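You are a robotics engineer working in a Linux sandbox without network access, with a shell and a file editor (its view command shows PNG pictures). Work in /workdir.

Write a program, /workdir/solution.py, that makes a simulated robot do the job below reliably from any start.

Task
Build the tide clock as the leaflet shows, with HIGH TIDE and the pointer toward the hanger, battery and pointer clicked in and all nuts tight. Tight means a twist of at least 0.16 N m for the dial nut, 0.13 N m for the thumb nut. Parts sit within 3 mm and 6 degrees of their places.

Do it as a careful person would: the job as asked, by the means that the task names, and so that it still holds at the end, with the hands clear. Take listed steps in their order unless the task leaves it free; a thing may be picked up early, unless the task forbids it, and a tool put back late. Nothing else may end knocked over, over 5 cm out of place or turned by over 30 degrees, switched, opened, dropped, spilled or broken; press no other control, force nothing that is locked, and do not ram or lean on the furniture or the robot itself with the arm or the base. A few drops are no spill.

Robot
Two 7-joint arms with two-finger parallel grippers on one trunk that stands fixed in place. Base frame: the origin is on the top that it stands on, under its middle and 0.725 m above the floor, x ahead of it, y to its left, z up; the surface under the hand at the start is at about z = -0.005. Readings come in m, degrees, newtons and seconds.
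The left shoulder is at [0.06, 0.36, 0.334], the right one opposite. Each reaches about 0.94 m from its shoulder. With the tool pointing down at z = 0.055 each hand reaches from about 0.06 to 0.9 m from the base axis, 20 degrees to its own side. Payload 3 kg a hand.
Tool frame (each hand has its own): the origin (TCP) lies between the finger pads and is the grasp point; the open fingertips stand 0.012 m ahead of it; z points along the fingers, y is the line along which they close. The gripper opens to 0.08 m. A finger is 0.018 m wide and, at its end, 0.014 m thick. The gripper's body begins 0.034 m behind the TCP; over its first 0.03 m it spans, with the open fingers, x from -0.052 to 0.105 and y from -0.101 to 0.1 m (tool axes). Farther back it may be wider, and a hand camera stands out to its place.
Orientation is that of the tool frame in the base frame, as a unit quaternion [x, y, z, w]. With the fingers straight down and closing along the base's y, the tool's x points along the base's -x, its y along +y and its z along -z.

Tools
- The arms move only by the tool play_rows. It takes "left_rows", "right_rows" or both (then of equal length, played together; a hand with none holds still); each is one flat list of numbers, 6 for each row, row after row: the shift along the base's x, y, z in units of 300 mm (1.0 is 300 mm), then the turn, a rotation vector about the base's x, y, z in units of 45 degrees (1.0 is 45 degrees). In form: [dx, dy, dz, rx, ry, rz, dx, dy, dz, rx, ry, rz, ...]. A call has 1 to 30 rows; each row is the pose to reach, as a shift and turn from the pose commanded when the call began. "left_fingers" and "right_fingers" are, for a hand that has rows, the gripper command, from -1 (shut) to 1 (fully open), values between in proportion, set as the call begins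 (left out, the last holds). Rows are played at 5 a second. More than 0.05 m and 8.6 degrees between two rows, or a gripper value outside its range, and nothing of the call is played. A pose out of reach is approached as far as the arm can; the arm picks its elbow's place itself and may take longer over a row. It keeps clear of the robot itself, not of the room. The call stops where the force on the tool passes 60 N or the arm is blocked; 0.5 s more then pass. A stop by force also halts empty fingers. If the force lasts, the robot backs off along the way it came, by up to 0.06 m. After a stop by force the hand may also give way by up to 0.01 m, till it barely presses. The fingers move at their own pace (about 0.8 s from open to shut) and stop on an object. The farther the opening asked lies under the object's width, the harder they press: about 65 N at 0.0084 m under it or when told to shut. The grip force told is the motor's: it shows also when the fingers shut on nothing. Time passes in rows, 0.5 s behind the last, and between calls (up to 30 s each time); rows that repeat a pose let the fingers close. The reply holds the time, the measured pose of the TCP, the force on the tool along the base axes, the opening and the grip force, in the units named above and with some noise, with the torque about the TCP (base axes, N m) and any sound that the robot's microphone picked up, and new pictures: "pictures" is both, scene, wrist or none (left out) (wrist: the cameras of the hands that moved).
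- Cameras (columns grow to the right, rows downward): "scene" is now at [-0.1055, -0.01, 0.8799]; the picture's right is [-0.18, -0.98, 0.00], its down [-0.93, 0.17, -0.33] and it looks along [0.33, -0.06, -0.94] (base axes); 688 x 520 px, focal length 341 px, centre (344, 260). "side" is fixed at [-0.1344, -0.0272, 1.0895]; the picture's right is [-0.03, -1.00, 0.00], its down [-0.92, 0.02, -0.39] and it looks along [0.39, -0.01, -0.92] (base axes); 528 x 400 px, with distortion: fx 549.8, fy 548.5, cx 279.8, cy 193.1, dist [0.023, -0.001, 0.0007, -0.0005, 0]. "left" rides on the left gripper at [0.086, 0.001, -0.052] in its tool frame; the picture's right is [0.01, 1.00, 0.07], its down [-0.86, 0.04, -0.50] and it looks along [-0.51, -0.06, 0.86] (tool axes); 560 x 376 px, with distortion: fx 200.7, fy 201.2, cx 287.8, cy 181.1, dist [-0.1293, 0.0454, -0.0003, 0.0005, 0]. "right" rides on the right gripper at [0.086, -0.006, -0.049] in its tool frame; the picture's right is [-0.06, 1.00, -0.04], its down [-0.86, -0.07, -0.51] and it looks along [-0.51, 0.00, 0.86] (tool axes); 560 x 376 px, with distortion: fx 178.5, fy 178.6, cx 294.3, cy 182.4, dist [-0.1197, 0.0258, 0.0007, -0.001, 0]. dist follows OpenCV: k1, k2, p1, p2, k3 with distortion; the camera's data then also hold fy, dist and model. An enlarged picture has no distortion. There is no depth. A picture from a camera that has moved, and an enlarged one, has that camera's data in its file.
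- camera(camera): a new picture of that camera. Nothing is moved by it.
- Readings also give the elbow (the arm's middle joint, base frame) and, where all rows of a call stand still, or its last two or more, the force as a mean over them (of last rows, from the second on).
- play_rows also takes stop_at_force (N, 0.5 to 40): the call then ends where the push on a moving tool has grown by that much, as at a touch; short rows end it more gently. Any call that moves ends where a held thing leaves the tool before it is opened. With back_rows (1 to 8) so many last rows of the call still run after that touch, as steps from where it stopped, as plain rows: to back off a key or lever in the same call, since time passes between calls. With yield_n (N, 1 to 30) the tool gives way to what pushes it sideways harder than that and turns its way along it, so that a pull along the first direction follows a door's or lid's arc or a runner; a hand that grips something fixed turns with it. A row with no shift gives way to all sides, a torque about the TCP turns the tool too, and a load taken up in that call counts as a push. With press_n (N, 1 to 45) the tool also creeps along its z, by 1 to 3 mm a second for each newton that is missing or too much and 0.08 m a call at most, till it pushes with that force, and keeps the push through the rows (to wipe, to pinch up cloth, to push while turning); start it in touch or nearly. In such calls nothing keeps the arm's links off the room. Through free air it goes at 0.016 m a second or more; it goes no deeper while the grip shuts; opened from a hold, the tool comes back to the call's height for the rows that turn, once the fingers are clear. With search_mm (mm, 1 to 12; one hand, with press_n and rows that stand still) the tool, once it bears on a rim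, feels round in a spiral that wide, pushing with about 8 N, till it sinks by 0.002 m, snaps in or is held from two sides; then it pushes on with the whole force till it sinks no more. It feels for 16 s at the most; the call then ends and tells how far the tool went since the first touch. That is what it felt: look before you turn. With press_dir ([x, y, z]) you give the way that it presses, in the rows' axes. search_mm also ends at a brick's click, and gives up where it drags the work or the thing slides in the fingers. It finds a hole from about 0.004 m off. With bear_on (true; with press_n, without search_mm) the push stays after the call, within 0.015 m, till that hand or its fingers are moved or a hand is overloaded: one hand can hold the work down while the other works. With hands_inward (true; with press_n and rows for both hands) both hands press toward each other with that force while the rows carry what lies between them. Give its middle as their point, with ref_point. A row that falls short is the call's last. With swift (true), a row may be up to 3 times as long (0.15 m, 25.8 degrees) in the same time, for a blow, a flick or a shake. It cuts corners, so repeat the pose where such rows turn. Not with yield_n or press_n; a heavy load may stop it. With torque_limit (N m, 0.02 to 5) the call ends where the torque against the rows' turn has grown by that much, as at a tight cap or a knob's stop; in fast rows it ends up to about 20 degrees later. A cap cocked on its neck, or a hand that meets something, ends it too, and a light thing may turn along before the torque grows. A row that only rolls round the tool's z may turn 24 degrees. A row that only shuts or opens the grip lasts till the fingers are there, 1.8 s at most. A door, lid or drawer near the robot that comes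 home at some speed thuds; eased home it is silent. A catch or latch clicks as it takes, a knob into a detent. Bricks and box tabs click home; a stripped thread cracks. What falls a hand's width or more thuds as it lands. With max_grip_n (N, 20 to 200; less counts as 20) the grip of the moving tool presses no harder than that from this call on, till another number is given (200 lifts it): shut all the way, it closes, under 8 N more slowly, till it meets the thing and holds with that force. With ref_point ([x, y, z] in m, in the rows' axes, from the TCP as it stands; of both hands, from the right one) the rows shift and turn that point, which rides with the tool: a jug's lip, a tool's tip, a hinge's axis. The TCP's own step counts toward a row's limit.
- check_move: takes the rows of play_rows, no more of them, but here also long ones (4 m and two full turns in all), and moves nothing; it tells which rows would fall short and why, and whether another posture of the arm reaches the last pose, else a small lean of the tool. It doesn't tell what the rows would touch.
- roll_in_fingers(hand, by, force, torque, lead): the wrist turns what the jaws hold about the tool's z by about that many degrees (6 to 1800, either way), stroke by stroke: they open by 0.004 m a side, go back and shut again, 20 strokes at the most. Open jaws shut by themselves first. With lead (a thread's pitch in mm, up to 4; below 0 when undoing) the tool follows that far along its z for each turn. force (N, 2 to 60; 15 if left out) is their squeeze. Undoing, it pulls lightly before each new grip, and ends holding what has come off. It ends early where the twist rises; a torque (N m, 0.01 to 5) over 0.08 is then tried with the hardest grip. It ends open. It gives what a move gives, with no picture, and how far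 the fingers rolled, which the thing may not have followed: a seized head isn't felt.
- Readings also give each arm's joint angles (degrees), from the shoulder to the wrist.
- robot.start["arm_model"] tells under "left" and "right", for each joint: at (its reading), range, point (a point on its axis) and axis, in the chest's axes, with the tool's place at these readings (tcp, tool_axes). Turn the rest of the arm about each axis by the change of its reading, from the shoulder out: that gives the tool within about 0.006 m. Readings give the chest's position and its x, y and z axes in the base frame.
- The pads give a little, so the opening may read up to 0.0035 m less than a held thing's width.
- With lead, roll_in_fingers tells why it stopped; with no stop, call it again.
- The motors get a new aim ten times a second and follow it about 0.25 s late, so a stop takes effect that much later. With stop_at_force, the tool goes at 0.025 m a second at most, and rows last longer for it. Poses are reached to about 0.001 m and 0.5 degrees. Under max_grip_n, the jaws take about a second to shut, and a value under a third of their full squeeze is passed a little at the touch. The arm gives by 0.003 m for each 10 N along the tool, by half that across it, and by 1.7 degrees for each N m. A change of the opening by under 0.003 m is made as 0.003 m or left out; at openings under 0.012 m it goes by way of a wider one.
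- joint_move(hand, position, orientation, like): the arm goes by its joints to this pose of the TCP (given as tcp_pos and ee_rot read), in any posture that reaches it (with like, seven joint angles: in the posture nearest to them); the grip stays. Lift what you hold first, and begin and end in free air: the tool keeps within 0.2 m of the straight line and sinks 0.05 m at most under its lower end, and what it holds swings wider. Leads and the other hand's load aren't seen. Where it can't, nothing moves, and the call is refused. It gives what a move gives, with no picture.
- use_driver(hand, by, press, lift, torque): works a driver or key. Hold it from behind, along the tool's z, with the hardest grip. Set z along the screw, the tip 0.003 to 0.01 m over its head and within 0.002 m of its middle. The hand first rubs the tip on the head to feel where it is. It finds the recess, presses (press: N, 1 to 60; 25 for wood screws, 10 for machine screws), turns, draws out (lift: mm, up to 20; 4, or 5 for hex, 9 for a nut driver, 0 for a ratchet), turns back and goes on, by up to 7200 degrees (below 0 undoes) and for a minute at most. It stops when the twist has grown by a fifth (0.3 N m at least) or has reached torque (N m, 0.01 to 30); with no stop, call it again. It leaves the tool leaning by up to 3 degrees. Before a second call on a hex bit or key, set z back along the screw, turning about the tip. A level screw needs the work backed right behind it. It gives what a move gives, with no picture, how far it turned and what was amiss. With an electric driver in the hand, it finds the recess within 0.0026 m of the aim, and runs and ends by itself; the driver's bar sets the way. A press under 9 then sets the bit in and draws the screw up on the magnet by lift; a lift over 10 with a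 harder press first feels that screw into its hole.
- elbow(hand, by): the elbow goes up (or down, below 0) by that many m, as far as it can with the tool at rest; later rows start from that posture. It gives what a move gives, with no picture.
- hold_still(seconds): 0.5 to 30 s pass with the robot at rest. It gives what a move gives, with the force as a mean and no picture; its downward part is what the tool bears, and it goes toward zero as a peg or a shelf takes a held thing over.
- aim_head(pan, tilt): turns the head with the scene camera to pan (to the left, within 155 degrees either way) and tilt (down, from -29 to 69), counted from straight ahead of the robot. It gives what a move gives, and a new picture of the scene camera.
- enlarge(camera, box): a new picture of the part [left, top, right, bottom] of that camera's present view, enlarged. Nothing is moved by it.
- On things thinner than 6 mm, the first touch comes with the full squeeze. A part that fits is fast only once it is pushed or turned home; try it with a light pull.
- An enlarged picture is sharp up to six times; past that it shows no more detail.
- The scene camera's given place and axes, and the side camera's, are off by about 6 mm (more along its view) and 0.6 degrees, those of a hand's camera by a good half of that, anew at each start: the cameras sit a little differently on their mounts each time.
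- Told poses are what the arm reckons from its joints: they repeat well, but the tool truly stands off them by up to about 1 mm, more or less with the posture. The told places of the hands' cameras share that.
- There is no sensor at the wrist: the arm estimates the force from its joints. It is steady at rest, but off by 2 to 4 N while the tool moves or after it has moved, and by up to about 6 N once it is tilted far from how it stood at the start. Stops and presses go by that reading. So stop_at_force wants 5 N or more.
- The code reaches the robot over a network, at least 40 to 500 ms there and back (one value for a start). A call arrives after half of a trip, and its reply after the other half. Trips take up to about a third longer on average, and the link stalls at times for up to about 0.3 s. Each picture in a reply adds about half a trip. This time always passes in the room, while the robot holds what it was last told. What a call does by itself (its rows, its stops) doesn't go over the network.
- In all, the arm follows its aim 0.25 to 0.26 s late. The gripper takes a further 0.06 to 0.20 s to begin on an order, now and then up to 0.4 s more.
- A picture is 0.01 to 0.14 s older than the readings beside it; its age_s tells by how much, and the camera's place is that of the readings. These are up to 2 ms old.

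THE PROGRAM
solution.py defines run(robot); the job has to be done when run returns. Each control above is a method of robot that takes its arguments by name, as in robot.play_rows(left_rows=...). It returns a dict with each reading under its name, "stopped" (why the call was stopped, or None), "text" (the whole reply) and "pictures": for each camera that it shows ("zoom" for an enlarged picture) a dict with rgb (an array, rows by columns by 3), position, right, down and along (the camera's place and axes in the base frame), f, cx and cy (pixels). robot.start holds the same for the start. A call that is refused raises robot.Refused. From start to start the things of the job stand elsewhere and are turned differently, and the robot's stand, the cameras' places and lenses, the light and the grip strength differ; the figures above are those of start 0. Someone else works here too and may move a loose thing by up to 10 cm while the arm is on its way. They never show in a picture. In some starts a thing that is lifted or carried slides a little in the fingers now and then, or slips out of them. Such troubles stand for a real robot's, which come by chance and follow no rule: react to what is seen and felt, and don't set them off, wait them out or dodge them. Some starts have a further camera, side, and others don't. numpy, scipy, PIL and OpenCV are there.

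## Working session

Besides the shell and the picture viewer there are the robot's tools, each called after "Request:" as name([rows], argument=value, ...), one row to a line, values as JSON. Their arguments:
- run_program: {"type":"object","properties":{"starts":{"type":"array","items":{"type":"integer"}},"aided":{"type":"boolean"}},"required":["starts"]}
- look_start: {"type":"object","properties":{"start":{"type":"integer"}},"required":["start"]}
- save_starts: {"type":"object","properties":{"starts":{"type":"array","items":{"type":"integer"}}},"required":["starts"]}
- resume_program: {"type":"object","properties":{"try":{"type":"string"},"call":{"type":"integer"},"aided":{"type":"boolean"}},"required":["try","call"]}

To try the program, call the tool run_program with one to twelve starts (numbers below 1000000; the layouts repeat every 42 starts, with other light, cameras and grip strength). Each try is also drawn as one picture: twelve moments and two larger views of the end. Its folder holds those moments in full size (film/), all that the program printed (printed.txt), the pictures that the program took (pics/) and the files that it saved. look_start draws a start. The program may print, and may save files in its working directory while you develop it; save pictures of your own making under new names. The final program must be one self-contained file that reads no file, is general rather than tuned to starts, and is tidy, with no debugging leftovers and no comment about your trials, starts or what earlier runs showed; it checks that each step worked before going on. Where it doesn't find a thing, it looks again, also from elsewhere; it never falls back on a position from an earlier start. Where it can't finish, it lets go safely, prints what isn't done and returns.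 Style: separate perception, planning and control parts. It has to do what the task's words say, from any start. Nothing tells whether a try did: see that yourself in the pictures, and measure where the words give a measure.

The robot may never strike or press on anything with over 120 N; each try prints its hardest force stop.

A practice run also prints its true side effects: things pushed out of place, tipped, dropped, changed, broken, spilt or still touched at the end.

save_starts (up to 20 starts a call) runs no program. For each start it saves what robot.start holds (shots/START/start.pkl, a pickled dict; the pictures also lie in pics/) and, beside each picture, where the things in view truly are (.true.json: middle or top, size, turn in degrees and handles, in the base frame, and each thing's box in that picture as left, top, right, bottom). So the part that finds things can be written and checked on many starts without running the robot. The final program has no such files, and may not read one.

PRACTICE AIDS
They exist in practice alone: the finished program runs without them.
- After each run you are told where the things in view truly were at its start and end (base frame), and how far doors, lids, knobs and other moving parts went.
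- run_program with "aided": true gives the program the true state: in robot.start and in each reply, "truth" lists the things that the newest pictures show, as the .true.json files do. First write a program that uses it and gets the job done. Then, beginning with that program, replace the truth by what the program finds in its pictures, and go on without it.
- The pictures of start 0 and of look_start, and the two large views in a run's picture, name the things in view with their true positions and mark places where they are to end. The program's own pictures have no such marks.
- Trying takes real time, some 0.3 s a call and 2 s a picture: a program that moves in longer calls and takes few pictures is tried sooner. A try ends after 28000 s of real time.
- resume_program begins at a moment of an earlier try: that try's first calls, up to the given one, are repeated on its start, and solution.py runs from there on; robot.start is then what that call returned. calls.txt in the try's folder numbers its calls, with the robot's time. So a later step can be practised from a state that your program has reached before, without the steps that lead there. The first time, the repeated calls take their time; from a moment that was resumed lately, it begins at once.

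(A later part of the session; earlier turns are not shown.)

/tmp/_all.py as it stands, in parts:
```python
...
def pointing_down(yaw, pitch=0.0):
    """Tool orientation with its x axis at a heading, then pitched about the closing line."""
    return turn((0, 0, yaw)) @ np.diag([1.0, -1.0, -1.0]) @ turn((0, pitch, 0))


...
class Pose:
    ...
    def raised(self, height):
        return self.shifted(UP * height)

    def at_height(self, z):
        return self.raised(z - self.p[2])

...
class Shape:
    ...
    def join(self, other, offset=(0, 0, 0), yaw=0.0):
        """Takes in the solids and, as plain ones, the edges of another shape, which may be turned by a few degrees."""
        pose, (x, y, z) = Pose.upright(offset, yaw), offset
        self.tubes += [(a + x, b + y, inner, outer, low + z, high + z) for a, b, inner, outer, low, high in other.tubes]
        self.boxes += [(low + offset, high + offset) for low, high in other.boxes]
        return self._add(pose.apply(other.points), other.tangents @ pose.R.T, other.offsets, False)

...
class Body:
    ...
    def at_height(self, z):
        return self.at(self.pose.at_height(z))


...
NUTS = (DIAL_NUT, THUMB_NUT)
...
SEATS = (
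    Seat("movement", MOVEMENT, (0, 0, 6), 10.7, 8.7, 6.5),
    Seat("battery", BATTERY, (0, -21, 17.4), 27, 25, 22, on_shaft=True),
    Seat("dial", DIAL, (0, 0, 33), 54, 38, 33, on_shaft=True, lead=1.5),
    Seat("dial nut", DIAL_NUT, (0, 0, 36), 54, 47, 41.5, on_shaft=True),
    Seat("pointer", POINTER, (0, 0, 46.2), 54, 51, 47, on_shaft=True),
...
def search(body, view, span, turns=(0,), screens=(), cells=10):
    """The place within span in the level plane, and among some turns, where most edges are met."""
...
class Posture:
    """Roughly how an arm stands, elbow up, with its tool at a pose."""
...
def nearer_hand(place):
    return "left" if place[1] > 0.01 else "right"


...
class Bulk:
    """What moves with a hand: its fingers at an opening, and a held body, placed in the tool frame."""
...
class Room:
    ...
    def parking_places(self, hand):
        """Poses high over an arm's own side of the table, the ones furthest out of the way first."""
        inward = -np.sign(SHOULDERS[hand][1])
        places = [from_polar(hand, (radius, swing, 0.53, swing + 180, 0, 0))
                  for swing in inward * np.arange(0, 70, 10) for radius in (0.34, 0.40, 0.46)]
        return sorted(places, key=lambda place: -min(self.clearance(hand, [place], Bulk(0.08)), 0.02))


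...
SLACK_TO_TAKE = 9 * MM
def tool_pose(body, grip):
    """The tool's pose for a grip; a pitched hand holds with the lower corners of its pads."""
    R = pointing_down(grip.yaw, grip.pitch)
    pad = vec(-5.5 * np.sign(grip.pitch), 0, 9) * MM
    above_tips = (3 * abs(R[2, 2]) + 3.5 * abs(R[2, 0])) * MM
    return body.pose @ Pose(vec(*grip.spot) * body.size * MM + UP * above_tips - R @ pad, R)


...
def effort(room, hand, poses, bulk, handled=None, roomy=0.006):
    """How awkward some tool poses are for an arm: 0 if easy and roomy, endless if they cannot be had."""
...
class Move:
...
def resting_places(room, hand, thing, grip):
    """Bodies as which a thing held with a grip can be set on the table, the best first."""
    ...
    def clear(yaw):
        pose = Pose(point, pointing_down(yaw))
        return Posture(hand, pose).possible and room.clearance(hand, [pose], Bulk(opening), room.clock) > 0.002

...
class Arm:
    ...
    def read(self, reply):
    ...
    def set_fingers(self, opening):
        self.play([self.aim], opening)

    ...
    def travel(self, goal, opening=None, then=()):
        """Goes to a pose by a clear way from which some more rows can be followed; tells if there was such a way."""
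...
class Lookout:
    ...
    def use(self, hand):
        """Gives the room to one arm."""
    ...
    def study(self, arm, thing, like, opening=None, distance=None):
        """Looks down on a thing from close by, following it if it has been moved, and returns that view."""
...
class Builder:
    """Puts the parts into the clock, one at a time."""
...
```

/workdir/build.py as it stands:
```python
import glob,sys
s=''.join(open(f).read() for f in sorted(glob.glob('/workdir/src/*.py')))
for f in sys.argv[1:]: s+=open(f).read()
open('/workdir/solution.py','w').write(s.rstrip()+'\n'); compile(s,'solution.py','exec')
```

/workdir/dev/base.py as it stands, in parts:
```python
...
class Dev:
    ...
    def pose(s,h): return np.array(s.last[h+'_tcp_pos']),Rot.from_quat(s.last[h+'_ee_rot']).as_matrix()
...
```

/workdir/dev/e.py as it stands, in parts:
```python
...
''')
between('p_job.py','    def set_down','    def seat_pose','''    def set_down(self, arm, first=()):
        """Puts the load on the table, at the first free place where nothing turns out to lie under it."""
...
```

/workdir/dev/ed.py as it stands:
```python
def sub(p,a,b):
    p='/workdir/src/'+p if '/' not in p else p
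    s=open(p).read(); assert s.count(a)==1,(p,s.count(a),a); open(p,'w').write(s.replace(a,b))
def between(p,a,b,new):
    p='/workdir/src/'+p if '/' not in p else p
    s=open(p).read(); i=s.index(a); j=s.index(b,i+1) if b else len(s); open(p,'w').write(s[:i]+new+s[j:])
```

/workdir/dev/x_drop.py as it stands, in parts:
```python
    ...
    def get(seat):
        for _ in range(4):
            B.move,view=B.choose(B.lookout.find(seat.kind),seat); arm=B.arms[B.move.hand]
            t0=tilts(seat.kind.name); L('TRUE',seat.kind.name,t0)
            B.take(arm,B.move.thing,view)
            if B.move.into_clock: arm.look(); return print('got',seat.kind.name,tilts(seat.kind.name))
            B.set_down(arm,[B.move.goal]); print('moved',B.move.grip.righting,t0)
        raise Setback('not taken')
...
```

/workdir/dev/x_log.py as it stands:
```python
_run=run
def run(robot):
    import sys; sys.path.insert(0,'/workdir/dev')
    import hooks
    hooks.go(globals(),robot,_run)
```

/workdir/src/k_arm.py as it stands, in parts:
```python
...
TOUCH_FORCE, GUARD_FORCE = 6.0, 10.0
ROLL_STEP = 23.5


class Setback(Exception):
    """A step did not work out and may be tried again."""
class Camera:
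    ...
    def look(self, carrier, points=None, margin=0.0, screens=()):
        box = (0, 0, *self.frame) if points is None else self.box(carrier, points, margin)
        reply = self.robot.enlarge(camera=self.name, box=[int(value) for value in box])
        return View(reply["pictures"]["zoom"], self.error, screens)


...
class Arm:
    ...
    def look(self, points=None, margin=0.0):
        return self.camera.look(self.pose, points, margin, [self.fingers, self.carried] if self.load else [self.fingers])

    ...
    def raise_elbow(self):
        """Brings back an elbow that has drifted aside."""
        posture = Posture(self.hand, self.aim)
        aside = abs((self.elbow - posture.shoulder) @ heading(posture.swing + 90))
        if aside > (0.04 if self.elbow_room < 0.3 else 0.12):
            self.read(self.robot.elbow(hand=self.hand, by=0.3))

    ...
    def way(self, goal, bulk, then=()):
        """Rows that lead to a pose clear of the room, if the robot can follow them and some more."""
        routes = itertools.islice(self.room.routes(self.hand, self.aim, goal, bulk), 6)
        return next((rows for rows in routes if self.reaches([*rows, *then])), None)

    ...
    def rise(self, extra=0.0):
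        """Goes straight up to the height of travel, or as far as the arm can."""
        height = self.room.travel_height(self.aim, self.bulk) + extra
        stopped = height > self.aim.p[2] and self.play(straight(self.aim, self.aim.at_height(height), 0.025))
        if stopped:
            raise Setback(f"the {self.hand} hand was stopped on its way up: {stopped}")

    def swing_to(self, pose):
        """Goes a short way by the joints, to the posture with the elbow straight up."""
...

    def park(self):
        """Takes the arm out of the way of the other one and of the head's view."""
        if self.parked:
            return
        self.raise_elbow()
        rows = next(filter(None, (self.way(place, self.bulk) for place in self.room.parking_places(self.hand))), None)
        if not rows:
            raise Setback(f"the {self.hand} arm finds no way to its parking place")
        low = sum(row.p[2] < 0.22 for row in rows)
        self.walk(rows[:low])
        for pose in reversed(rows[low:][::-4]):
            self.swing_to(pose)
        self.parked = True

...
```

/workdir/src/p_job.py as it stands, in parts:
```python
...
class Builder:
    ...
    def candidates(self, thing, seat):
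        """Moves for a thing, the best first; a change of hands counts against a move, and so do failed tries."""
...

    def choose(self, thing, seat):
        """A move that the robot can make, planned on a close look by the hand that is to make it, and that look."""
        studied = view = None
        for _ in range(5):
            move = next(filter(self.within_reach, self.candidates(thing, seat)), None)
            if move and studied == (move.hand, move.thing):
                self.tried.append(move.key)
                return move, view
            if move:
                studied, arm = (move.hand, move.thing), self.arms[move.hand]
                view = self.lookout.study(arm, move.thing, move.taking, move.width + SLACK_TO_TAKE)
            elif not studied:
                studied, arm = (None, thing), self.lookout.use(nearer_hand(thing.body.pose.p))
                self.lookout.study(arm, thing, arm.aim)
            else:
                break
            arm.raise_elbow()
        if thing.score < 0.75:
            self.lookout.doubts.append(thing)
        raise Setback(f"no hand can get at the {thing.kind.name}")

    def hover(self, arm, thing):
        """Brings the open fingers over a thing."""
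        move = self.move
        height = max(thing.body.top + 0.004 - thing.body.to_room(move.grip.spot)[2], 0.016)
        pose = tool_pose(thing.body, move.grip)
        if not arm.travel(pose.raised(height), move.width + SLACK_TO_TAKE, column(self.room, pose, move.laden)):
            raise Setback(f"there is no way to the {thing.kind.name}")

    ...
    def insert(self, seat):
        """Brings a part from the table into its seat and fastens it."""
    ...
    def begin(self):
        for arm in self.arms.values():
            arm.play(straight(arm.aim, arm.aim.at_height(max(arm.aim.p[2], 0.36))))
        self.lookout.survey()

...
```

```bash
cd /workdir && python - <<'E'
import sys; sys.path.insert(0,'dev')
from ed import *
sub('k_arm.py','''    def park(self):
        """Takes the arm out of the way of the other one and of the head's view."""
        if self.parked:
            return
        self.raise_elbow()
        rows = next(filter(None, (self.way(place, self.bulk) for place in self.room.parking_places(self.hand))), None)
        if not rows:
''','''    def way_to_park(self):
        return next(filter(None, (self.way(place, self.bulk) for place in self.room.parking_places(self.hand))), None)

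    def park(self):
        """Takes the arm out of the way of the other one and of the head's view, first unwinding it if it is stuck."""
        if self.parked:
            return
        self.raise_elbow()
        rows = self.way_to_park()
        if not rows:
            self.rise(0.15)
            self.swing_to(Pose(self.aim.at_height(CLEAR_HEIGHT).p, pointing_down(Posture(self.hand, self.aim).swing + 180)))
            rows = self.way_to_park()
        if not rows:
''')
sub('k_arm.py','ROLL_STEP = 23.5\n','ROLL_STEP = 23.5\nCLEAR_HEIGHT = 0.36\n')
sub('p_job.py','max(arm.aim.p[2], 0.36)','max(arm.aim.p[2], CLEAR_HEIGHT)')
between('p_job.py','    def choose(self','    def hover(self','''    def choose(self, thing, seat):
        """A move that the robot can make, planned on a close look by the hand that is to make it, and that look."""
        views = {}
        for _ in range(5):
            move = next(filter(self.within_reach, self.candidates(thing, seat)), None)
            if move and (move.hand, move.thing) in views:
                self.tried.append(move.key)
                return move, views[move.hand, move.thing]
            if move:
                arm = self.arms[move.hand]
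                views[arm.hand, move.thing] = self.lookout.study(arm, move.thing, move.taking, move.width + SLACK_TO_TAKE)
            elif not views:
                arm = self.lookout.use(nearer_hand(thing.body.pose.p))
                views[arm.hand, thing] = self.lookout.study(arm, thing, arm.aim)
            else:
                break
            arm.raise_elbow()
        if thing.score < 0.75:
            self.lookout.doubts.append(thing)
        raise Setback(f"no hand can get at the {thing.kind.name}")

''')
E
./lg 042_start49 322 420 all | grep -v 'seen\|enlarge\|play_' | cut -c1-150 | head -40; grep -n "def triangulate" -A22 src/d_fit.py src/e_spot.py
```

```text
322  498 >> choose dial nut dial nut  real611
323  498   . check right ok
324  498   . check right ok
324  498 >> study  dial nut    real618
325  498   . check right ok
330  519   find_again True dial nut*0 [354.3 -61.2 -7.6] yaw138.2 sc0.90 ERR[1.3 0.8 3.4] truetilt90
331  519   . check right ok
334  524   tell_lie dial nut*0 [354.3 -61.2 -7.3] yaw138.0 d [0.0 -0.0 0.2] sc0.51 n127 ERR[1.3 0.8 3.7] truetilt90
335  524   . check right ok
337  528   . joint r 0 [406.0 -222.9 309.8] F [-1.1 1.1 0.4] Tz 0.05 w28.2 
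338  529   . joint r 0 [410.1 -292.8 420.4] F [0.1 0.5 -0.8] Tz 0.01 w28.2 
339  530   . joint r 0 [400.5 -360.6 530.7] F [-0.3 0.7 -0.2] Tz 0.11 w28.2 
340  530   . check left ok
341  530   . check left ok
341  530 >> study  dial nut    real632
342  530   . check left ok
345  538   find_again True dial nut*0 [353.2 -61.2 -7.3] yaw138.3 sc0.89 ERR[0.2 0.8 3.7] truetilt90
346  538   . check left ok
349  542   tell_lie dial nut*0 [353.1 -61.3 -7.6] yaw138.0 d [-0.1 -0.1 -0.0] sc0.69 n153 ERR[0.1 0.7 3.4] truetilt90
350  542   . check left ok
351  542   . check left left hand would fall short: row 21 (row 21: joint 5 at its end (1 is at the shoulder); short by 0.005 m and 0.0 degrees; no cl
352  542   . check left left hand would fall short: row 26 (row 26: joint 5 at its end (1 is at the shoulder); short by 0.005 m and 0.0 degrees; no cl
353  542   . check left left hand would fall short: row 26 (row 26: joint 5 at its end (1 is at the shoulder); short by 0.006 m and 0.0 degrees; no cl
354  542   . check left left hand would fall short: row 26 (row 26: joint 5 at its end (1 is at the shoulder); short by 0.005 m and 0.0 degrees; no cl
355  542   . check left left hand would fall short: row 26 (row 26: joint 5 at its end (1 is at the shoulder); short by 0.005 m and 0.0 degrees; no cl
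356  542   . check left left hand would fall short: row 29 (row 29: joint 5 at its end (1 is at the shoulder); short by 0.005 m and 0.0 degrees; no cl
357  542   . check left ok
359  548   . joint l 0 [433.9 88.6 235.6] F [1.2 1.1 -1.1] Tz -0.27 w27.5 
360  549   . joint l 0 [443.6 149.7 294.6] F [0.5 0.2 -1.4] Tz -0.15 w27.5 
361  550   . joint l 0 [444.4 207.8 353.6] F [-0.1 2.0 -1.2] Tz -0.09 w27.5 
362  552   . joint l 0 [436.8 263.2 413.4] F [1.1 0.5 -0.3] Tz -0.2 w27.5 
363  553   . joint l 0 [421.2 314.5 471.1] F [1.0 0.9 0.0] Tz -0.09 w27.5 
364  554   . joint l 0 [399.9 360.3 530.7] F [0.4 1.8 -1.1] Tz -0.28 w27.5 
365  554   . check right ok
366  554   . check right ok
366  554 >> study  dial nut    real652
367  554   . check right ok
371  560   find_again True dial nut*0 [353.8 -61.1 -7.6] yaw139.4 sc0.89 ERR[0.8 0.9 3.4] truetilt90
372  560   . check right ok
375  565   tell_lie dial nut*0 [353.3 -62.0 -7.7] yaw136.5 d [-0.6 -0.9 -0.1] sc0.54 n136 ERR[0.3 0.0 3.3] truetilt90
src/e_spot.py:201:def triangulate(thing, level, from_above, from_aside, screens):
src/e_spot.py-202-    """The body of a thing that was found in one view, made exact with a second one; None if that shows it gone."""
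src/e_spot.py-203-    bodies = [from_above.slide(thing.body, level + height * thing.body.size * MM) for height in thing.lie.heights]
src/e_spot.py-204-    body = best_fit(bodies, [from_above, from_aside], freedom(z=1 * MM, yaw=3 * bool(thing.lie.symmetry)), screens).body
src/e_spot.py-205-    check = fit(body, [from_aside], freedom(xy=0.2 * MM), screens, reach=(0.4,))
src/e_spot.py-206-    return body if check.score() > 0.35 or len(check.trust) < 25 else None
src/e_spot.py-207-
src/e_spot.py-208-
src/e_spot.py-209-def slides(body, tool):
src/e_spot.py-210-    """Bodies as which a held one may hang after it has slid or swung between the fingers."""
src/e_spot.py-211-    across, closing = tool.R.T[:2]
src/e_spot.py-212-    for drop, angle in itertools.product((0, 3, 6), (0, -3, 3, -7, 7, -11, 11)):
src/e_spot.py-213-        yield body.swung(angle, tool.p, closing).shifted(-UP * drop * MM)
src/e_spot.py-214-    for axis, angle in itertools.product((across, UP), (-2.5, 2.5, -5, 5, -8, 8)):
src/e_spot.py-215-        yield body.swung(angle, tool.p, axis)
src/e_spot.py-216-
src/e_spot.py-217-
src/e_spot.py-218-def fit_camera(sightings, views, level, doubt):
src/e_spot.py-219-    """Fits a body that stands at a level, give or take doubt, together with the error of the camera that saw it.
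src/e_spot.py-220-
src/e_spot.py-221-    The sightings are the body as it seemed to stand in the first views. Gives None if a view disagrees.
src/e_spot.py-222-    """
src/e_spot.py-223-    rows = [np.c_[np.eye(3), -view.told.R] for view, _ in zip(views, sightings)] + [np.diag([0, 0, 3, 0.3, 0.3, 0.2])]
```

```bash
cd /workdir && ls runs | sed 's/_start/ /' | awk '{a[$1]=a[$1]" "$2} END{for(k in a) print k, a[k]}' | sort | tail -20
cat > dev/x_flip.py <<'E'
TRIES_PER_STEP=6
_insert=Builder.insert; _flips={}
def _bring(self,arm,seat,_b=Builder.bring_over):
    if seat.kind in NUTS and seat is not SEATS[7] and _flips.get(seat,0)<3:
        arm.look(); T=[t for t in TR[max(TR)] if t['name']==seat.kind.name]
        t=min(T,key=lambda t:np.linalg.norm(np.array(t['centre'])-arm.pose.p)); print('held',seat.name,'tilt',t['tilt'])
        if t['tilt']<150:
            _flips[seat]=_flips.get(seat,0)+1; room=self.room
            for goal in resting_places(room,arm.hand,arm.load,self.move.grip):
                pose=tool_pose(goal,replace(self.move.grip,pitch=38+5*_flips[seat])).raised(0.05)
                if effort(room,arm.hand,[pose,pose.raised(.05)],Bulk(.04),roomy=.03)<1 and arm.travel(pose): break
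            arm.set_fingers(0.04); arm.load=None; self.tried.clear(); raise Setback('dropped')
    return _b(self,arm,seat)
Builder.bring_over=_bring
E
python build.py dev/x_flip.py dev/x_log.py
```

```text
023  7
024  2
025  11 12 2 3
026  11 2 3
027  11 12 2 3
028  11 12 2 3
029  2
030  11 12 2 3 4 5 8 9
031  11 12 2 3 4 5 8 9
032  10
033  10
034  10
035  0 10 13 21 22 26 28 32 39 40
036  0 10 13 21 22 26 32 39
037  10 21 22 29 32 39 42 68
038  10 21 22 29 32 39 42 68
039  10
040  44 47 48 49 53 54
041  44 47 48 49 53 54
042  44 47 48 49
```

Request:
run_program(starts=[56,57], aided=true)

```text
start 56: the program ran to its end; ended at 506 s after 423 calls; force stops 0; side effects: none; picture: runs/043_start56/film.png
truly, at the start (base frame, m): wooden clock case middle [0.389, 0.033, 0.027], turned -82.0 degrees; clock movement middle [0.175, 0.174, 0.018], turned 33.0 degrees; tide dial middle [0.426, 0.289, 0.001], turned 169.0 degrees; porthole ring middle [0.4, -0.21, 0.005], turned -85.0 degrees; clock battery middle [0.247, 0.295, 0.008], turned -88.0 degrees; dial nut middle [0.088, -0.146, 0.0], turned -95.0 degrees; clock pointer middle [0.247, -0.252, 0.002], turned -53.0 degrees; thumb nut middle [0.213, -0.045, 0.002], turned 94.0 degrees; thumb nut middle [0.227, 0.033, 0.002], turned 27.0 degrees; leaflet middle [0.622, 0.009, 0.126], turned -88.0 degrees
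truly, at the end (base frame, m): wooden clock case middle [0.389, 0.033, 0.027], turned -82.0 degrees; clock movement middle [0.366, 0.031, 0.024], turned -82.0 degrees; tide dial middle [0.37, 0.032, 0.032], turned -80.0 degrees; porthole ring middle [0.4, -0.21, 0.005], turned -85.0 degrees; clock battery middle [0.35, 0.029, 0.019], turned -82.0 degrees; dial nut middle [0.059, -0.218, 0.0], turned -94.0 degrees; clock pointer middle [0.247, -0.252, 0.002], turned -53.0 degrees; thumb nut middle [0.213, -0.045, 0.002], turned 94.0 degrees; thumb nut middle [0.227, 0.033, 0.002], turned 27.0 degrees
[184] Setback: the dial nut is no longer under the hand
[228] Setback: the fingers did not close on the dial nut
[274] Setback: the fingers did not close on the dial nut
[322] Setback: the fingers did not close on the dial nut
[367] Setback: the dial nut is no longer under the hand
[413] Setback: the dial nut is no longer under the hand
[423] Not done: dial nut, pointer, ring, first thumb nut, second thumb nut

start 57: the program ran to its end; ended at 977 s after 878 calls; force stops 0; side effects: none; picture: runs/043_start57/film.png
truly, at the start (base frame, m): wooden clock case middle [0.351, -0.015, 0.032], turned -63.0 degrees; clock movement middle [0.221, 0.08, 0.022], turned 125.0 degrees; tide dial middle [0.335, 0.21, 0.003], turned 97.0 degrees; porthole ring middle [0.449, -0.265, 0.007], turned -27.0 degrees; clock battery middle [0.2, -0.06, 0.004], turned -79.0 degrees; dial nut middle [0.229, -0.41, 0.002], turned 103.0 degrees; clock pointer middle [0.226, 0.208, 0.004], turned 34.0 degrees; thumb nut middle [0.142, -0.13, 0.004], turned 115.0 degrees; thumb nut middle [0.297, -0.232, 0.004], turned 89.0 degrees; leaflet middle [0.603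, 0.037, 0.127], turned -78.0 degrees
truly, at the end (base frame, m): wooden clock case middle [0.342, -0.033, 0.032], turned 117.0 degrees; clock movement middle [0.366, -0.021, 0.029], turned 116.0 degrees; tide dial middle [0.362, -0.023, 0.038], turned 118.0 degrees; porthole ring middle [0.362, -0.023, 0.043], turned -64.0 degrees; clock battery middle [0.382, -0.013, 0.024], turned 116.0 degrees; dial nut middle [0.362, -0.023, 0.04], turned -38.0 degrees; clock pointer middle [0.346, -0.031, 0.052], turned 117.0 degrees; thumb nut middle [0.394, -0.088, 0.06], turned -22.0 degrees; thumb nut middle [0.329, 0.042, 0.06], turned -9.0 degrees
[165] Setback: the right hand did not get through: stopped in row 11 (right hand): the held thing left the tool; the commanded pose is now the measured one
[198] held dial nut tilt 0
[202] Setback: dropped
[237] held dial nut tilt 180
[500] held first thumb nut tilt 1
[504] Setback: dropped
[539] held first thumb nut tilt 180
[878] The tide clock is built.
```

```bash
cd /workdir && ./lg 043_start56 160 275 | grep -v 'seen [cmrtbp]\|seen dial \[' | head -60; cat src/n_screw.py
```

```text
162  202   find_again True case [366.2 29.1 -4.3] yaw-81.7 sc0.77 ERR[-3.2 -1.1 -0.3] y0.3
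162  202 >> study  case     real214
165  208   find_again True case [366.7 32.5 -4.3] yaw-81.5 sc0.64 ERR[-2.7 2.2 -0.3] y0.5
172  219   calib left [-0.7 2.6 -9.8] [-0.12  0.04  0.43] size0.9472 level6.9 ['0.87', '0.89', '0.86', '0.89', '0.90', '0.87', '0.89', '0.82'] ERR[-0.1 0.3 10.9] y-0.1
174  219 >> study  dial nut    real230
178  225   find_again True dial nut [87.4 -146.3 6.9] yaw0.0 sc0.93 ERR[-0.6 -0.3 10.9]
180  225   move left clock [0.  0.  2.5] 135 pitch 0.0 cost0.18
180  225 >> take  dial nut   real235
184  231   triangulate dial nut [87.4 -146.3 6.9] yaw0.0 d [-0.0 0.0 0.0] sc0.40 n179 ERR[28.4 71.7 10.9]
184  231   triangulate dial nut [87.4 -146.3 6.9] yaw0.0 d [0.0 0.0 0.0] sc0.06 n90 ERR[28.4 71.7 10.9]
184  231 PRINT Setback: the dial nut is no longer under the hand
184  231 >> free_hands  real239
187  235 >> survey  real242
201  242   seen dial nut [62.7 -217.3 6.9] yaw0.0 sc0.84 ERR[3.7 0.7 10.9]
201  242 >> fit_part dial nut  real258
201  242 >> choose dial nut dial nut  real258
207  242 >> study  dial nut    real269
213  265   find_again True dial nut [58.7 -218.1 6.9] yaw0.0 sc0.66 ERR[-0.3 -0.1 10.9]
221  265   move right table [0.  0.  2.5] 255 pitch 48 cost1.47
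221  265 >> take  dial nut   real286
225  276   triangulate dial nut [58.6 -218.4 6.3] yaw0.0 d [-0.1 -0.3 -0.5] sc0.27 n178 ERR[-0.4 -0.4 10.3]
225  276   triangulate dial nut [58.6 -218.4 6.3] yaw0.0 d [0.0 -0.1 0.0] sc0.36 n89 ERR[-0.4 -0.4 10.3]
228  280 PRINT Setback: the fingers did not close on the dial nut
228  280 >> free_hands  real293
231  284 >> survey  real296
246  294   seen dial nut [62.7 -217.4 6.9] yaw0.0 sc0.84 ERR[3.7 0.6 10.9]
246  294 >> fit_part dial nut  real315
246  294 >> choose dial nut dial nut  real315
252  294 >> study  dial nut    real325
258  317   find_again True dial nut [59.0 -218.2 6.9] yaw0.0 sc0.69 ERR[0.0 -0.2 10.9]
262  321   tell_lie dial nut [58.7 -218.2 6.8] yaw2.1 d [-0.1 -0.1 -0.1] sc0.32 n177 ERR[-0.3 -0.2 10.8]
267  321   move right table [0.  0.  2.5] 270 pitch 48 cost1.40
267  321 >> take  dial nut   real341
271  329   triangulate dial nut [58.4 -218.9 6.4] yaw2.1 d [-0.3 -0.7 -0.5] sc0.31 n177 ERR[-0.6 -0.9 10.4]
271  329   triangulate dial nut [58.4 -219.0 6.4] yaw2.1 d [0.0 -0.1 0.0] sc0.46 n89 ERR[-0.6 -1.0 10.4]
274  333 PRINT Setback: the fingers did not close on the dial nut
274  333 >> free_hands  real348
# ======================================================================================
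# Control: screwing down a nut
# ======================================================================================

THREAD_PITCH, THREAD_LENGTH = 1.0 * MM, 12 * MM
LAST_GAP = 0.6 * MM  # from this height above its seat a nut is turned in small steps
TIGHTENING_STEP, SMALL_STEP, LARGE_STEP, TIGHTENING_TURN = 10.0, 15.0, 150.0, 55.0
HOLDING_FORCES = {DIAL_NUT: (6.0, 12.0, 20.0), THUMB_NUT: (6.0, 20.0, 34.0, 44.0)}
MOST_TWIST = 0.45


class Screwing:
    """Screws down a nut that sits on its thread.

    Only the table's friction holds the clock. So it starts to turn along when the nut comes down on its seat,
    and from then on the hand presses it onto the table to get the nut tight.
    """

    def __init__(self, lookout, arm, seat, move):
        self.lookout, self.room, self.arm, self.seat, self.move = lookout, lookout.room, arm, seat, move
        self.wide = move.width + SLACK_TO_TAKE
        self.advance, self.first_gaps, self.idle_twists = 0.0, [self.room.gap(seat)], []
        self.span, self.opening, self.unloaded, self.gripped_at = 0.0, arm.opening, arm.force, arm.pose.p

    @property
    def point(self):
        """Where the tool holds the nut, by what was last seen of it."""
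        return tool_pose(self.room.seated(self.seat), self.move.grip).p - UP * min(self.room.gap(self.seat), 0)

    def approach(self):
        arm, point = self.arm, self.point
        start = Pose(point, pointing_down(stroke_range(self.room, arm.hand, point, self.wide)[1]))
        if not arm.travel(start.raised(0.025), self.wide) or arm.feel_down(point[2] + 1 * MM):
            raise Setback(f"the {arm.hand} hand cannot get round the {self.seat.name}")

    def regrip(self):
        """Opens round the nut, rolls back by whole facets and shuts on it again."""
        arm = self.arm
        arm.ease_off()
        point = self.point if flat_distance(self.point, arm.pose.p) > 2.5 * MM else arm.pose.at_height(self.point[2]).p
        low, high = stroke_range(self.room, arm.hand, point, self.wide)
        yaw = Posture(arm.hand, arm.aim).yaw
        back = max((high - yaw + 1) // 45 * 45, 0)
        arm.roll(back, self.wide, point)
        arm.set_fingers(0.0)
        self.span, self.opening, self.unloaded, self.gripped_at = yaw + back - low, arm.opening, arm.force, arm.pose.p
        if not self.move.fills(arm.opening) or self.span < SMALL_STEP:
            raise Setback(f"the {arm.hand} hand cannot turn the {self.seat.name}")

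    def turn(self, angle):
        """Turns the hand clockwise; tells how far the clock went round with it, and whether the fingers slipped."""
        arm = self.arm
        arm.roll(-angle)
        along = self.lookout.watch_turning(arm, self.seat, angle)
        self.span -= angle
        self.advance += (angle - along) / 360 * THREAD_PITCH * self.room.size
        self.room.set_gap(self.seat, np.median(self.first_gaps) - self.advance)
        slipped = abs(arm.opening - self.opening) > 0.5 * MM
        if slipped:
            self.opening = arm.opening
        return along if along > 4.5 else 0.0, slipped

    def run_down(self):
        """Turns the nut, in smaller steps as it nears its seat; tells whether it came to hold against the hand."""
        while self.advance < THREAD_LENGTH:
            if self.span < SMALL_STEP:
                self.regrip()
                self.first_gaps.append(self.lookout.gauge_nut(self.arm, self.seat) + self.advance)
                self.arm.bear_down(HOLDING_FORCES[self.seat.kind][0])
            turns_left = (self.room.gap(self.seat) - LAST_GAP) / THREAD_PITCH
            resisted = any(self.turn(min(self.span, np.clip(0.4 * 360 * turns_left, SMALL_STEP, LARGE_STEP))))
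            self.idle_twists.append(self.arm.twist)
            if resisted:
                return True
        return False

    def tighten(self):
        """Turns the nut on, pressing harder each time the clock turns along; tells whether it held against the hand."""
        arm, forces = self.arm, list(HOLDING_FORCES[self.seat.kind])
        turned, resisted = 0.0, False
        while forces and turned < TIGHTENING_TURN:
            if self.span < TIGHTENING_STEP or np.linalg.norm(arm.pose.p - self.gripped_at) > 1.3 * MM:
                self.regrip()
            inward = (self.room.clock.body.pose.p - arm.pose.p) * (1, 1, 0) / (STUD_X * MM)
            arm.push(forces[0] * (0.2 * inward - UP), self.unloaded)
            along, slipped = self.turn(TIGHTENING_STEP)
            if arm.twist - np.median(self.idle_twists) > MOST_TWIST and resisted:
                break
            turned += TIGHTENING_STEP - along
            resisted = resisted or slipped or along > 0
            if along:
                forces.pop(0)
        return resisted

    def run(self):
        """Tells whether the nut came tight."""
        if np.linalg.norm(self.arm.pose.p - self.point) > 0.008:
            self.approach()
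        while self.run_down():
            if self.tighten():
                return True
        return False
```

```bash
cd /workdir && for d in runs/03[15678]_start* runs/043*; do awk -v d=$d '/>> fit_part/{p=$5" "$6} /  calib /{print d, p, $0}' $d/log.txt | sed "s/\['.*'\]//" | cut -c6-170; done | grep -v movement | head -40; ./lg 043_start57 237 878 | grep -v 'seen\|track_clock\|line_up\|find_again\|gauge_nut\| watch_turning case\|study' | awk '!/= watch_turning/ || $5>4.5' | cut -c1-120 | head -70
```

```text
031_start11 battery real198 115  179   calib left [0.2 0.4 1.6] [ 0.2   0.08 -0.13] size1.0698 level-9.2  ERR[-0.7 -0.7 0.8] y0.2
031_start12 battery real157  90  161   calib right [-3.1 -0.9 -2.0] [ 0.33 -0.26  0.09] size0.9909 level-6.2  ERR[1.0 -0.1 -0.2] y-0.1
031_start2 dial nut 183  227   calib left [-3.4 2.7 0.3] [ 0.1   0.52 -0.58] size0.9735 level-8.2  ERR[-1.2 0.1 -0.2] y0.1
031_start3 dial nut 205  293   calib left [-1.2 2.0 4.5] [ 0.25  0.15 -0.28] size1.0445 level-7.0  ERR[-0.3 0.3 0.0] y0.2
031_start4 dial nut 195  248   calib left [-3.5 1.1 -2.2] [-0.21 -0.18 -0.06] size1.0778 level-5.2  ERR[-0.3 -0.2 0.8] y-0.4
031_start5 dial nut 198  287   calib left [-1.4 4.5 -1.8] [ 0.   -0.04 -0.06] size0.9568 level-6.7  ERR[0.0 0.1 0.3] y-0.3
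031_start8 dial real312 175  294   calib left [0.1 1.4 0.5] [-0.12  0.07 -0.07] size0.9464 level-2.0  ERR[-0.3 0.3 -0.0] y-0.2
031_start9 battery real146  88  151   calib right [3.2 -4.5 -3.9] [ 0.04 -0.14  0.04] size0.9977 level-1.9  ERR[0.1 0.9 0.1] y-0.3
035_start0   36   74   calib right [0.2 -1.3 0.7] [-0.29  0.02 -0.4 ] size0.9231 level-4.8  ERR[0.7 0.9 0.2] y-0.5
035_start0   72  149   calib left [0.5 0.6 8.9] [0.08 0.   0.4 ] size0.9206 level-5.0  ERR[-0.3 0.7 -0.0] y-0.5
035_start10   39   81   calib left [-2.0 -0.1 4.0] [ 0.01  0.09 -0.15] size1.0408 level-3.3  ERR[0.1 0.1 0.7] y0.1
035_start13   44   85   calib right [1.9 -1.4 -5.5] [ 0.08 -0.05  0.05] size0.9594 level-3.8  ERR[-0.4 0.5 0.2] y0.3
035_start21   37   70   calib right [-2.7 2.6 -3.1] [ 0.13 -0.1   0.04] size1.0589 level-6.9  ERR[0.3 0.3 0.1] y0.2
035_start21   70  130   calib left [-1.7 2.9 5.3] [ 0.    0.09 -0.17] size1.0579 level-7.4  ERR[0.5 -0.1 -0.4] y0.1
035_start22   38   77   calib left [-3.0 -2.2 5.5] [-0.83 -0.34  0.14] size1.0191 level0.1  ERR[0.2 -0.4 1.1] y-0.3
035_start22   66  120   calib right [-0.5 -4.1 -7.9] [ 0.21 -0.29 -0.37] size1.0186 level-0.8  ERR[-0.3 -0.6 0.2] y-0.0
035_start26   46   80   calib left [1.0 1.9 -0.8] [ 0.11 -0.4  -0.16] size0.9818 level-2.5  ERR[-0.0 0.2 0.5] y-0.0
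035_start28   37   88   calib left [-0.2 -0.2 3.0] [-0.31  0.06  0.06] size0.9703 level-8.9  ERR[-1.3 0.2 -0.9] y-0.6
035_start28  115  248   calib right [-3.8 -1.3 0.3] [-0.26  0.38 -0.06] size0.9687 level-7.9  ERR[-0.3 0.2 0.1] y-0.4
035_start32   42   83   calib right [-1.9 -2.4 0.6] [-0.26 -0.   -0.1 ] size1.0112 level-5.7  ERR[-0.3 -0.3 0.3] y-0.4
035_start39   36   73   calib right [-2.5 -2.6 -4.7] [ 0.39 -0.11  0.05] size1.0256 level-3.4  ERR[0.3 -0.4 0.6] y-0.2
035_start39   81  136   calib left [-1.7 -4.1 -4.3] [-0.03 -0.26 -0.34] size1.0272 level-3.3  ERR[0.3 -0.2 0.7] y0.1
035_start40   36   82   calib left [0.1 2.3 16.9] [ 0.24  0.14 -0.55] size0.9867 level-7.7  ERR[-0.0 -0.4 0.3] y0.7
036_start13 battery real145  90  136   calib right [1.8 -1.6 -5.9] [ 0.   -0.01 -0.13] size0.9611 level-3.7  ERR[0.5 0.5 0.3] y0.4
036_start26 dial nut 210  281   calib right [1.3 -2.7 -5.4] [ 0.24 -0.04 -0.39] size0.9808 level-2.5  ERR[0.3 0.3 0.5] y0.0
036_start32 battery real174 109  163   calib left [2.6 -0.0 -7.4] [-0.14  0.32 -0.18] size1.0116 level-5.9  ERR[-0.4 -0.2 0.1] y-0.6
038_start10 pointer real525 331  394   calib left [-1.8 -0.6 4.5] [-0.1   0.12 -0.41] size1.0385 level-3.4  ERR[-0.4 0.6 0.6] y0.1
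038_start22 dial nut 280  333   calib left [-2.8 -1.7 5.6] [-0.68 -0.39  0.17] size1.0171 level0.2  ERR[0.3 -0.4 1.2] y-0.4
038_start29 dial nut 241  388   calib left [-0.8 -1.1 6.8] [-0.45  0.1  -0.11] size0.9545 level-5.2  ERR[0.2 -0.2 0.8] y0.1
038_start32 dial nut 190  248   calib right [-2.1 -2.6 0.7] [-0.31  0.05 -0.09] size1.0114 level-5.8  ERR[0.2 -0.1 0.2] y0.5
038_start39 battery real216 164  196   calib left [-1.7 -4.2 -4.0] [-0.02 -0.23 -0.28] size1.0252 level-3.2  ERR[0.4 -0.3 0.8] y0.1
038_start42 battery real315 193  303   calib right [1.5 1.7 1.4] [-0.01  0.2  -0.12] size0.9223 level-5.2  ERR[0.8 0.1 -0.2] y0.3
038_start68 battery real236 132  211   calib right [-1.8 0.5 -2.0] [-0.    0.04  0.41] size0.9833 level-2.0  ERR[0.3 -0.1 1.0] y0.0
043_start56 dial nut 172  219   calib left [-0.7 2.6 -9.8] [-0.12  0.04  0.43] size0.9472 level6.9  ERR[-0.1 0.3 10.9] y-0.1
043_start57 first thumb 483  564   calib left [3.8 1.9 1.1] [ 0.09  0.47 -0.42] size1.0538 level-1.5  ERR[1.5 0.8 1.5] y-0.1
237  275 PRINT held dial nut tilt 180
241  276 >> lower_into  dial nut  real288
246  284   landed at 44.92 off [-0.3 0.5 9.4]
246  284 >> run dial nut real299
246  284 >> run_down dial nut real299
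316  372   = watch_turning 89.61
316  372   = run_stroke True gap 2.75
316  372 >> tighten dial nut real445
319  374   = watch_turning 8.98
332  386   = watch_turning 8.93
349  399   = tighten True
358  405   inspect dial nut [334.2 -21.6 35.6] yaw-176.6 d [0.3 0.1 0.3] sc0.70 n87 ERR[0.2 0.4 0.6] truetilt180
358  405 >> fit_part pointer  real505
358  405 >> choose pointer pointer  real505
366  410   move right table [0. 0. 4.] 0 pitch 0 cost0.00
366  410 >> take  pointer   real512
370  416   triangulate pointer [235.9 193.1 -2.6] yaw33.6 d [-0.1 0.3 0.2] sc0.69 n255 ERR[-0.1 -0.0 0.4] y-0.4
370  416   triangulate pointer [235.9 193.2 -2.6] yaw33.6 d [-0.1 0.1 0.0] sc0.86 n116 ERR[-0.2 0.1 0.4] y-0.4
374  422 >> set_down    real520
383  439 >> choose pointer pointer  real541
393  450   tell_lie pointer [369.4 164.6 -2.6] yaw-120.1 d [0.0 0.1 0.2] sc0.81 n250 ERR[1.0 -0.4 0.4] y-0.1
395  450   move right clock [0 0 4] 90 pitch 0.0 cost0.05
395  450 >> take  pointer   real551
399  455   triangulate pointer [369.4 164.6 -2.5] yaw-120.1 d [0.0 -0.0 0.2] sc0.80 n255 ERR[1.0 -0.4 0.5] y-0.1
399  455   triangulate pointer [369.5 164.7 -2.5] yaw-120.1 d [0.0 0.1 0.0] sc0.87 n114 ERR[1.0 -0.3 0.5] y-0.1
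403  460 >> bring_over  pointer  real559
407  463 >> lower_into  pointer  real564
412  470   landed at 46.22 off [0.5 0.3 0.0]
412  470 >> push_home    real574
412  470   = push_home None
420  474   inspect pointer [334.8 -21.7 46.0] yaw-176.2 d [-0.3 0.2 -0.1] sc0.85 n138 ERR[1.0 0.4 0.0] y-0.2
420  474 >> fit_part ring  real580
420  474 >> choose ring ring  real580
427  478   move right clock [ 17.5 -65.2   4.5] 375 pitch 0.0 cost0.84
427  478 >> take  ring   real585
432  488   triangulate ring [449.4 -265.2 -2.7] yaw152.6 d [-0.1 0.0 0.0] sc0.74 n486 ERR[0.4 -0.2 0.3] y-0.4
432  488   triangulate ring [449.0 -265.2 -2.7] yaw152.6 d [-0.4 0.0 0.0] sc0.77 n200 ERR[-0.0 -0.2 0.3] y-0.4
436  494 >> bring_over  ring  real596
440  496 >> lower_into  ring  real600
447  508   landed at 34.94 off [0.3 0.4 1.0]
455  514   inspect ring [335.2 -21.0 33.4] yaw-176.2 d [0.1 0.1 0.2] sc0.82 n264 ERR[0.2 -0.0 0.4] y-0.2
455  514 >> fit_part first thumb nut  real628
455  514 >> choose thumb nut first thumb nut  real628
459  520 >> calibrate   real631
483  564   calib left [3.8 1.9 1.1] [ 0.09  0.47 -0.42] size1.0538 level-1.5 ['0.58', '0.64', '0.61', '0.69', '0.68', '0
490  568   move left clock [0 0 6] 120 pitch 0.0 cost0.00
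490  568 >> take  thumb nut   real688
495  576   triangulate thumb nut [297.7 -231.7 -0.6] yaw0.0 d [0.2 0.2 1.0] sc0.62 n163 ERR[0.7 0.3 2.4]
495  576   triangulate thumb nut [297.7 -231.7 -0.6] yaw0.0 d [0.1 0.0 0.0] sc0.80 n89 ERR[0.7 0.3 2.4]
499  582 >> bring_over  first thumb nut  real697
500  582 PRINT held first thumb nut tilt 1
504  588 PRINT Setback: dropped
504  588 >> free_hands  real704
507  592 >> survey  real706
519  598 >> fit_part first thumb nut  real716
519  598 >> choose thumb nut first thumb nut  real716
528  612   tell_lie thumb nut [382.7 170.4 -2.1] yaw-0.1 d [-0.0 -0.1 -0.5] sc0.57 n158 no-truth
530  612   move right clock [0 0 6] 210 pitch 0.0 cost0.00
530  612 >> take  thumb nut   real726
534  617   triangulate thumb nut [382.7 170.4 -2.0] yaw-0.1 d [0.0 0.0 -0.5] sc0.60 n158 no-truth
534  617   triangulate thumb nut [382.7 170.3 -2.0] yaw-0.1 d [0.0 -0.1 0.0] sc0.79 n90 no-truth
538  622 >> bring_over  first thumb nut  real733
539  622 PRINT held first thumb nut tilt 180
543  624 >> lower_into  first thumb nut  real738
548  631   landed at 57.92 off [-0.1 -0.0 5.2]
548  631 >> run first thumb nut real748
548  631 >> run_down first thumb nut real748
654  745   = watch_turning 10.04
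654  745   = run_stroke True gap -0.03
654  745 >> tighten first thumb nut real1005
```

```bash
cd /workdir && python - <<'E'
import glob,re
for d in sorted(glob.glob('runs/03[15678]_start*')+glob.glob('runs/043*')):
    L=open(d+'/log.txt').read().split('\n'); size=None; out=[]; cur=None
    for l in L:
        m=re.search(r'size([\d.]+)',l)
        if m: size=float(m[1])
        m=re.search(r'landed at ([\d.]+)',l)
        if m: landed=float(m[1])
        m=re.search(r'>> run (dial|first|second)',l)
        if m: cur=[m[1][0],landed,[],None]
        m=re.search(r'= gauge_nut (\S+)',l)
        if m and cur: cur[2].append(float(m[1]))
        m=re.search(r'= watch_turning (\S+)',l)
        if m: w=float(m[1])
        m=re.search(r'= run_stroke (\w+) gap (\S+)',l)
        if m and cur: out.append('%s land%.1f gap%s al%.0f n%d'%(cur[0],cur[1],m[2],w,len(cur[2]))); cur=None
    if out: print(d[5:],size,' | '.join(out))
E
./lg 043_start57 236 316 | grep 'gauge\|line_up\|landed' | cut -c1-150
```

```text
031_start11 1.0698 d land41.8 gap-0.48 al5 n9 | f land60.0 gap-0.15 al9 n9 | s land60.1 gap-0.46 al-0 n9
031_start12 0.9909 d land41.5 gap-0.26 al10 n8 | f land58.7 gap0.03 al-0 n7
031_start2 0.9735 d land42.0 gap-0.22 al10 n8 | f land54.1 gap1.05 al5 n0 | f land58.3 gap-0.36 al11 n8
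031_start3 1.0445 d land41.3 gap0.62 al5 n8 | f land59.0 gap-0.28 al10 n8 | s land58.4 gap-0.01 al14 n8
031_start4 1.0778 d land41.0 gap-0.13 al9 n7 | f land57.8 gap-0.34 al15 n7 | s land57.8 gap-0.45 al-0 n7
031_start5 0.9568 d land42.2 gap0.10 al10 n9 | f land58.1 gap-1.02 al7 n9 | s land63.8 gap3.28 al55 n26
031_start8 0.9464 d land41.5 gap-0.66 al-0 n8 | f land58.0 gap-1.10 al-0 n9 | s land58.6 gap-0.55 al0 n8
031_start9 0.9977 d land41.7 gap-0.40 al7 n8 | f land60.2 gap0.11 al15 n9 | s land60.4 gap0.37 al9 n8
036_start0 0.9228 d land42.0 gap-0.05 al-1 n9 | f land58.7 gap-0.33 al13 n9 | s land59.1 gap-0.34 al14 n9
241  276   line_up dial nut [332.7 -25.0 84.4] yaw-18.2 tilt0.2 d [0.3 -0.1 -0.1] sc0.79 n58 ERR[-0.3 -1.0 0.4] truetilt180
241  276   line_up movement [332.3 -24.8 3.9] yaw-63.5 d [-0.1 0.5 0.3] sc0.94 n43 ERR[0.5 0.3 0.9] y-0.5
243  278   line_up dial nut [332.4 -24.0 59.8] yaw-18.1 tilt0.1 d [0.3 -0.1 0.1] sc0.75 n60 ERR[0.4 0.0 0.8] truetilt180
243  278   line_up movement [332.5 -24.5 3.8] yaw-63.5 d [0.1 0.1 0.2] sc0.94 n41 ERR[0.7 0.6 0.8] y-0.5
246  284   landed at 44.92 off [-0.3 0.5 9.4]
250  289   gauge_nut case [329.9 -24.0 -2.7] yaw-63.5 d [-1.7 0.1 0.0] sc0.56 n50 ERR[-1.3 1.1 0.3] y-0.5
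250  289   gauge_nut dial nut [330.8 -24.3 43.7] yaw-63.5 d [0.0 0.0 0.0] sc0.25 n61 ERR[-0.2 -1.3 2.7] truetilt179
250  289   = gauge_nut 8.45
259  300   gauge_nut case [330.4 -22.8 -2.7] yaw-63.7 d [-0.3 0.3 0.0] sc0.54 n49 ERR[-0.7 0.9 0.3] y0.3
259  300   gauge_nut dial nut [331.2 -23.1 43.3] yaw-63.7 d [0.0 0.0 -0.2] sc0.25 n58 ERR[-0.8 -0.1 3.3] truetilt180
259  300   = gauge_nut 7.98
268  312   gauge_nut case [330.0 -23.9 -2.7] yaw-63.9 d [-0.7 -0.5 0.0] sc0.68 n46 ERR[-1.1 -0.2 0.3] y0.1
268  312   gauge_nut dial nut [330.9 -24.3 42.5] yaw-63.9 d [0.0 0.0 -0.0] sc0.23 n55 ERR[-1.1 -0.3 3.5] truetilt180
268  312   = gauge_nut 7.18
277  324   gauge_nut case [330.4 -23.6 -2.7] yaw-64.0 d [-0.4 0.2 0.0] sc0.62 n46 ERR[-0.7 0.1 0.3] y-0.0
277  324   gauge_nut dial nut [331.2 -23.9 41.0] yaw-64.0 d [0.0 0.0 0.3] sc0.21 n55 ERR[-0.8 0.1 3.0] truetilt180
277  324   = gauge_nut 5.66
286  335   gauge_nut case [329.9 -23.4 -2.7] yaw-64.0 d [-0.8 0.3 0.0] sc0.67 n42 ERR[-1.2 0.4 0.3] y0.0
286  335   gauge_nut dial nut [330.7 -23.7 40.2] yaw-64.0 d [0.0 0.0 0.3] sc0.21 n53 ERR[-1.3 -0.7 3.2] truetilt180
286  335   = gauge_nut 4.91
295  346   gauge_nut case [330.5 -24.1 -2.7] yaw-64.1 d [-0.3 -0.3 0.0] sc0.68 n39 ERR[-0.6 -0.4 0.3] y-0.1
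295  346   gauge_nut dial nut [331.3 -24.4 39.3] yaw-64.1 d [0.0 0.0 0.3] sc0.20 n52 ERR[-0.7 -0.4 3.3] truetilt180
295  346   = gauge_nut 4.01
304  358   gauge_nut case [330.5 -24.1 -2.7] yaw-64.0 d [-0.3 -0.2 0.0] sc0.77 n37 ERR[-0.5 -0.3 0.3] y-0.0
304  358   gauge_nut dial nut [331.4 -24.4 40.0] yaw-64.0 d [0.0 0.0 -0.0] sc0.19 n51 ERR[-0.6 -0.4 4.0] truetilt180
304  358   = gauge_nut 4.71
313  370   gauge_nut case [330.4 -23.8 -2.7] yaw-64.1 d [-0.4 0.1 0.0] sc0.85 n35 ERR[-0.7 -0.0 0.3] y-0.1
313  370   gauge_nut dial nut [331.3 -24.1 37.0] yaw-64.1 d [0.0 0.0 -0.4] sc0.20 n52 ERR[-0.7 -0.1 2.0] truetilt180
313  370   = gauge_nut 1.72Traceback (most recent call last):
  File "<stdin>", line 14, in <module>
ValueError: could not convert string to float: 'None'
```

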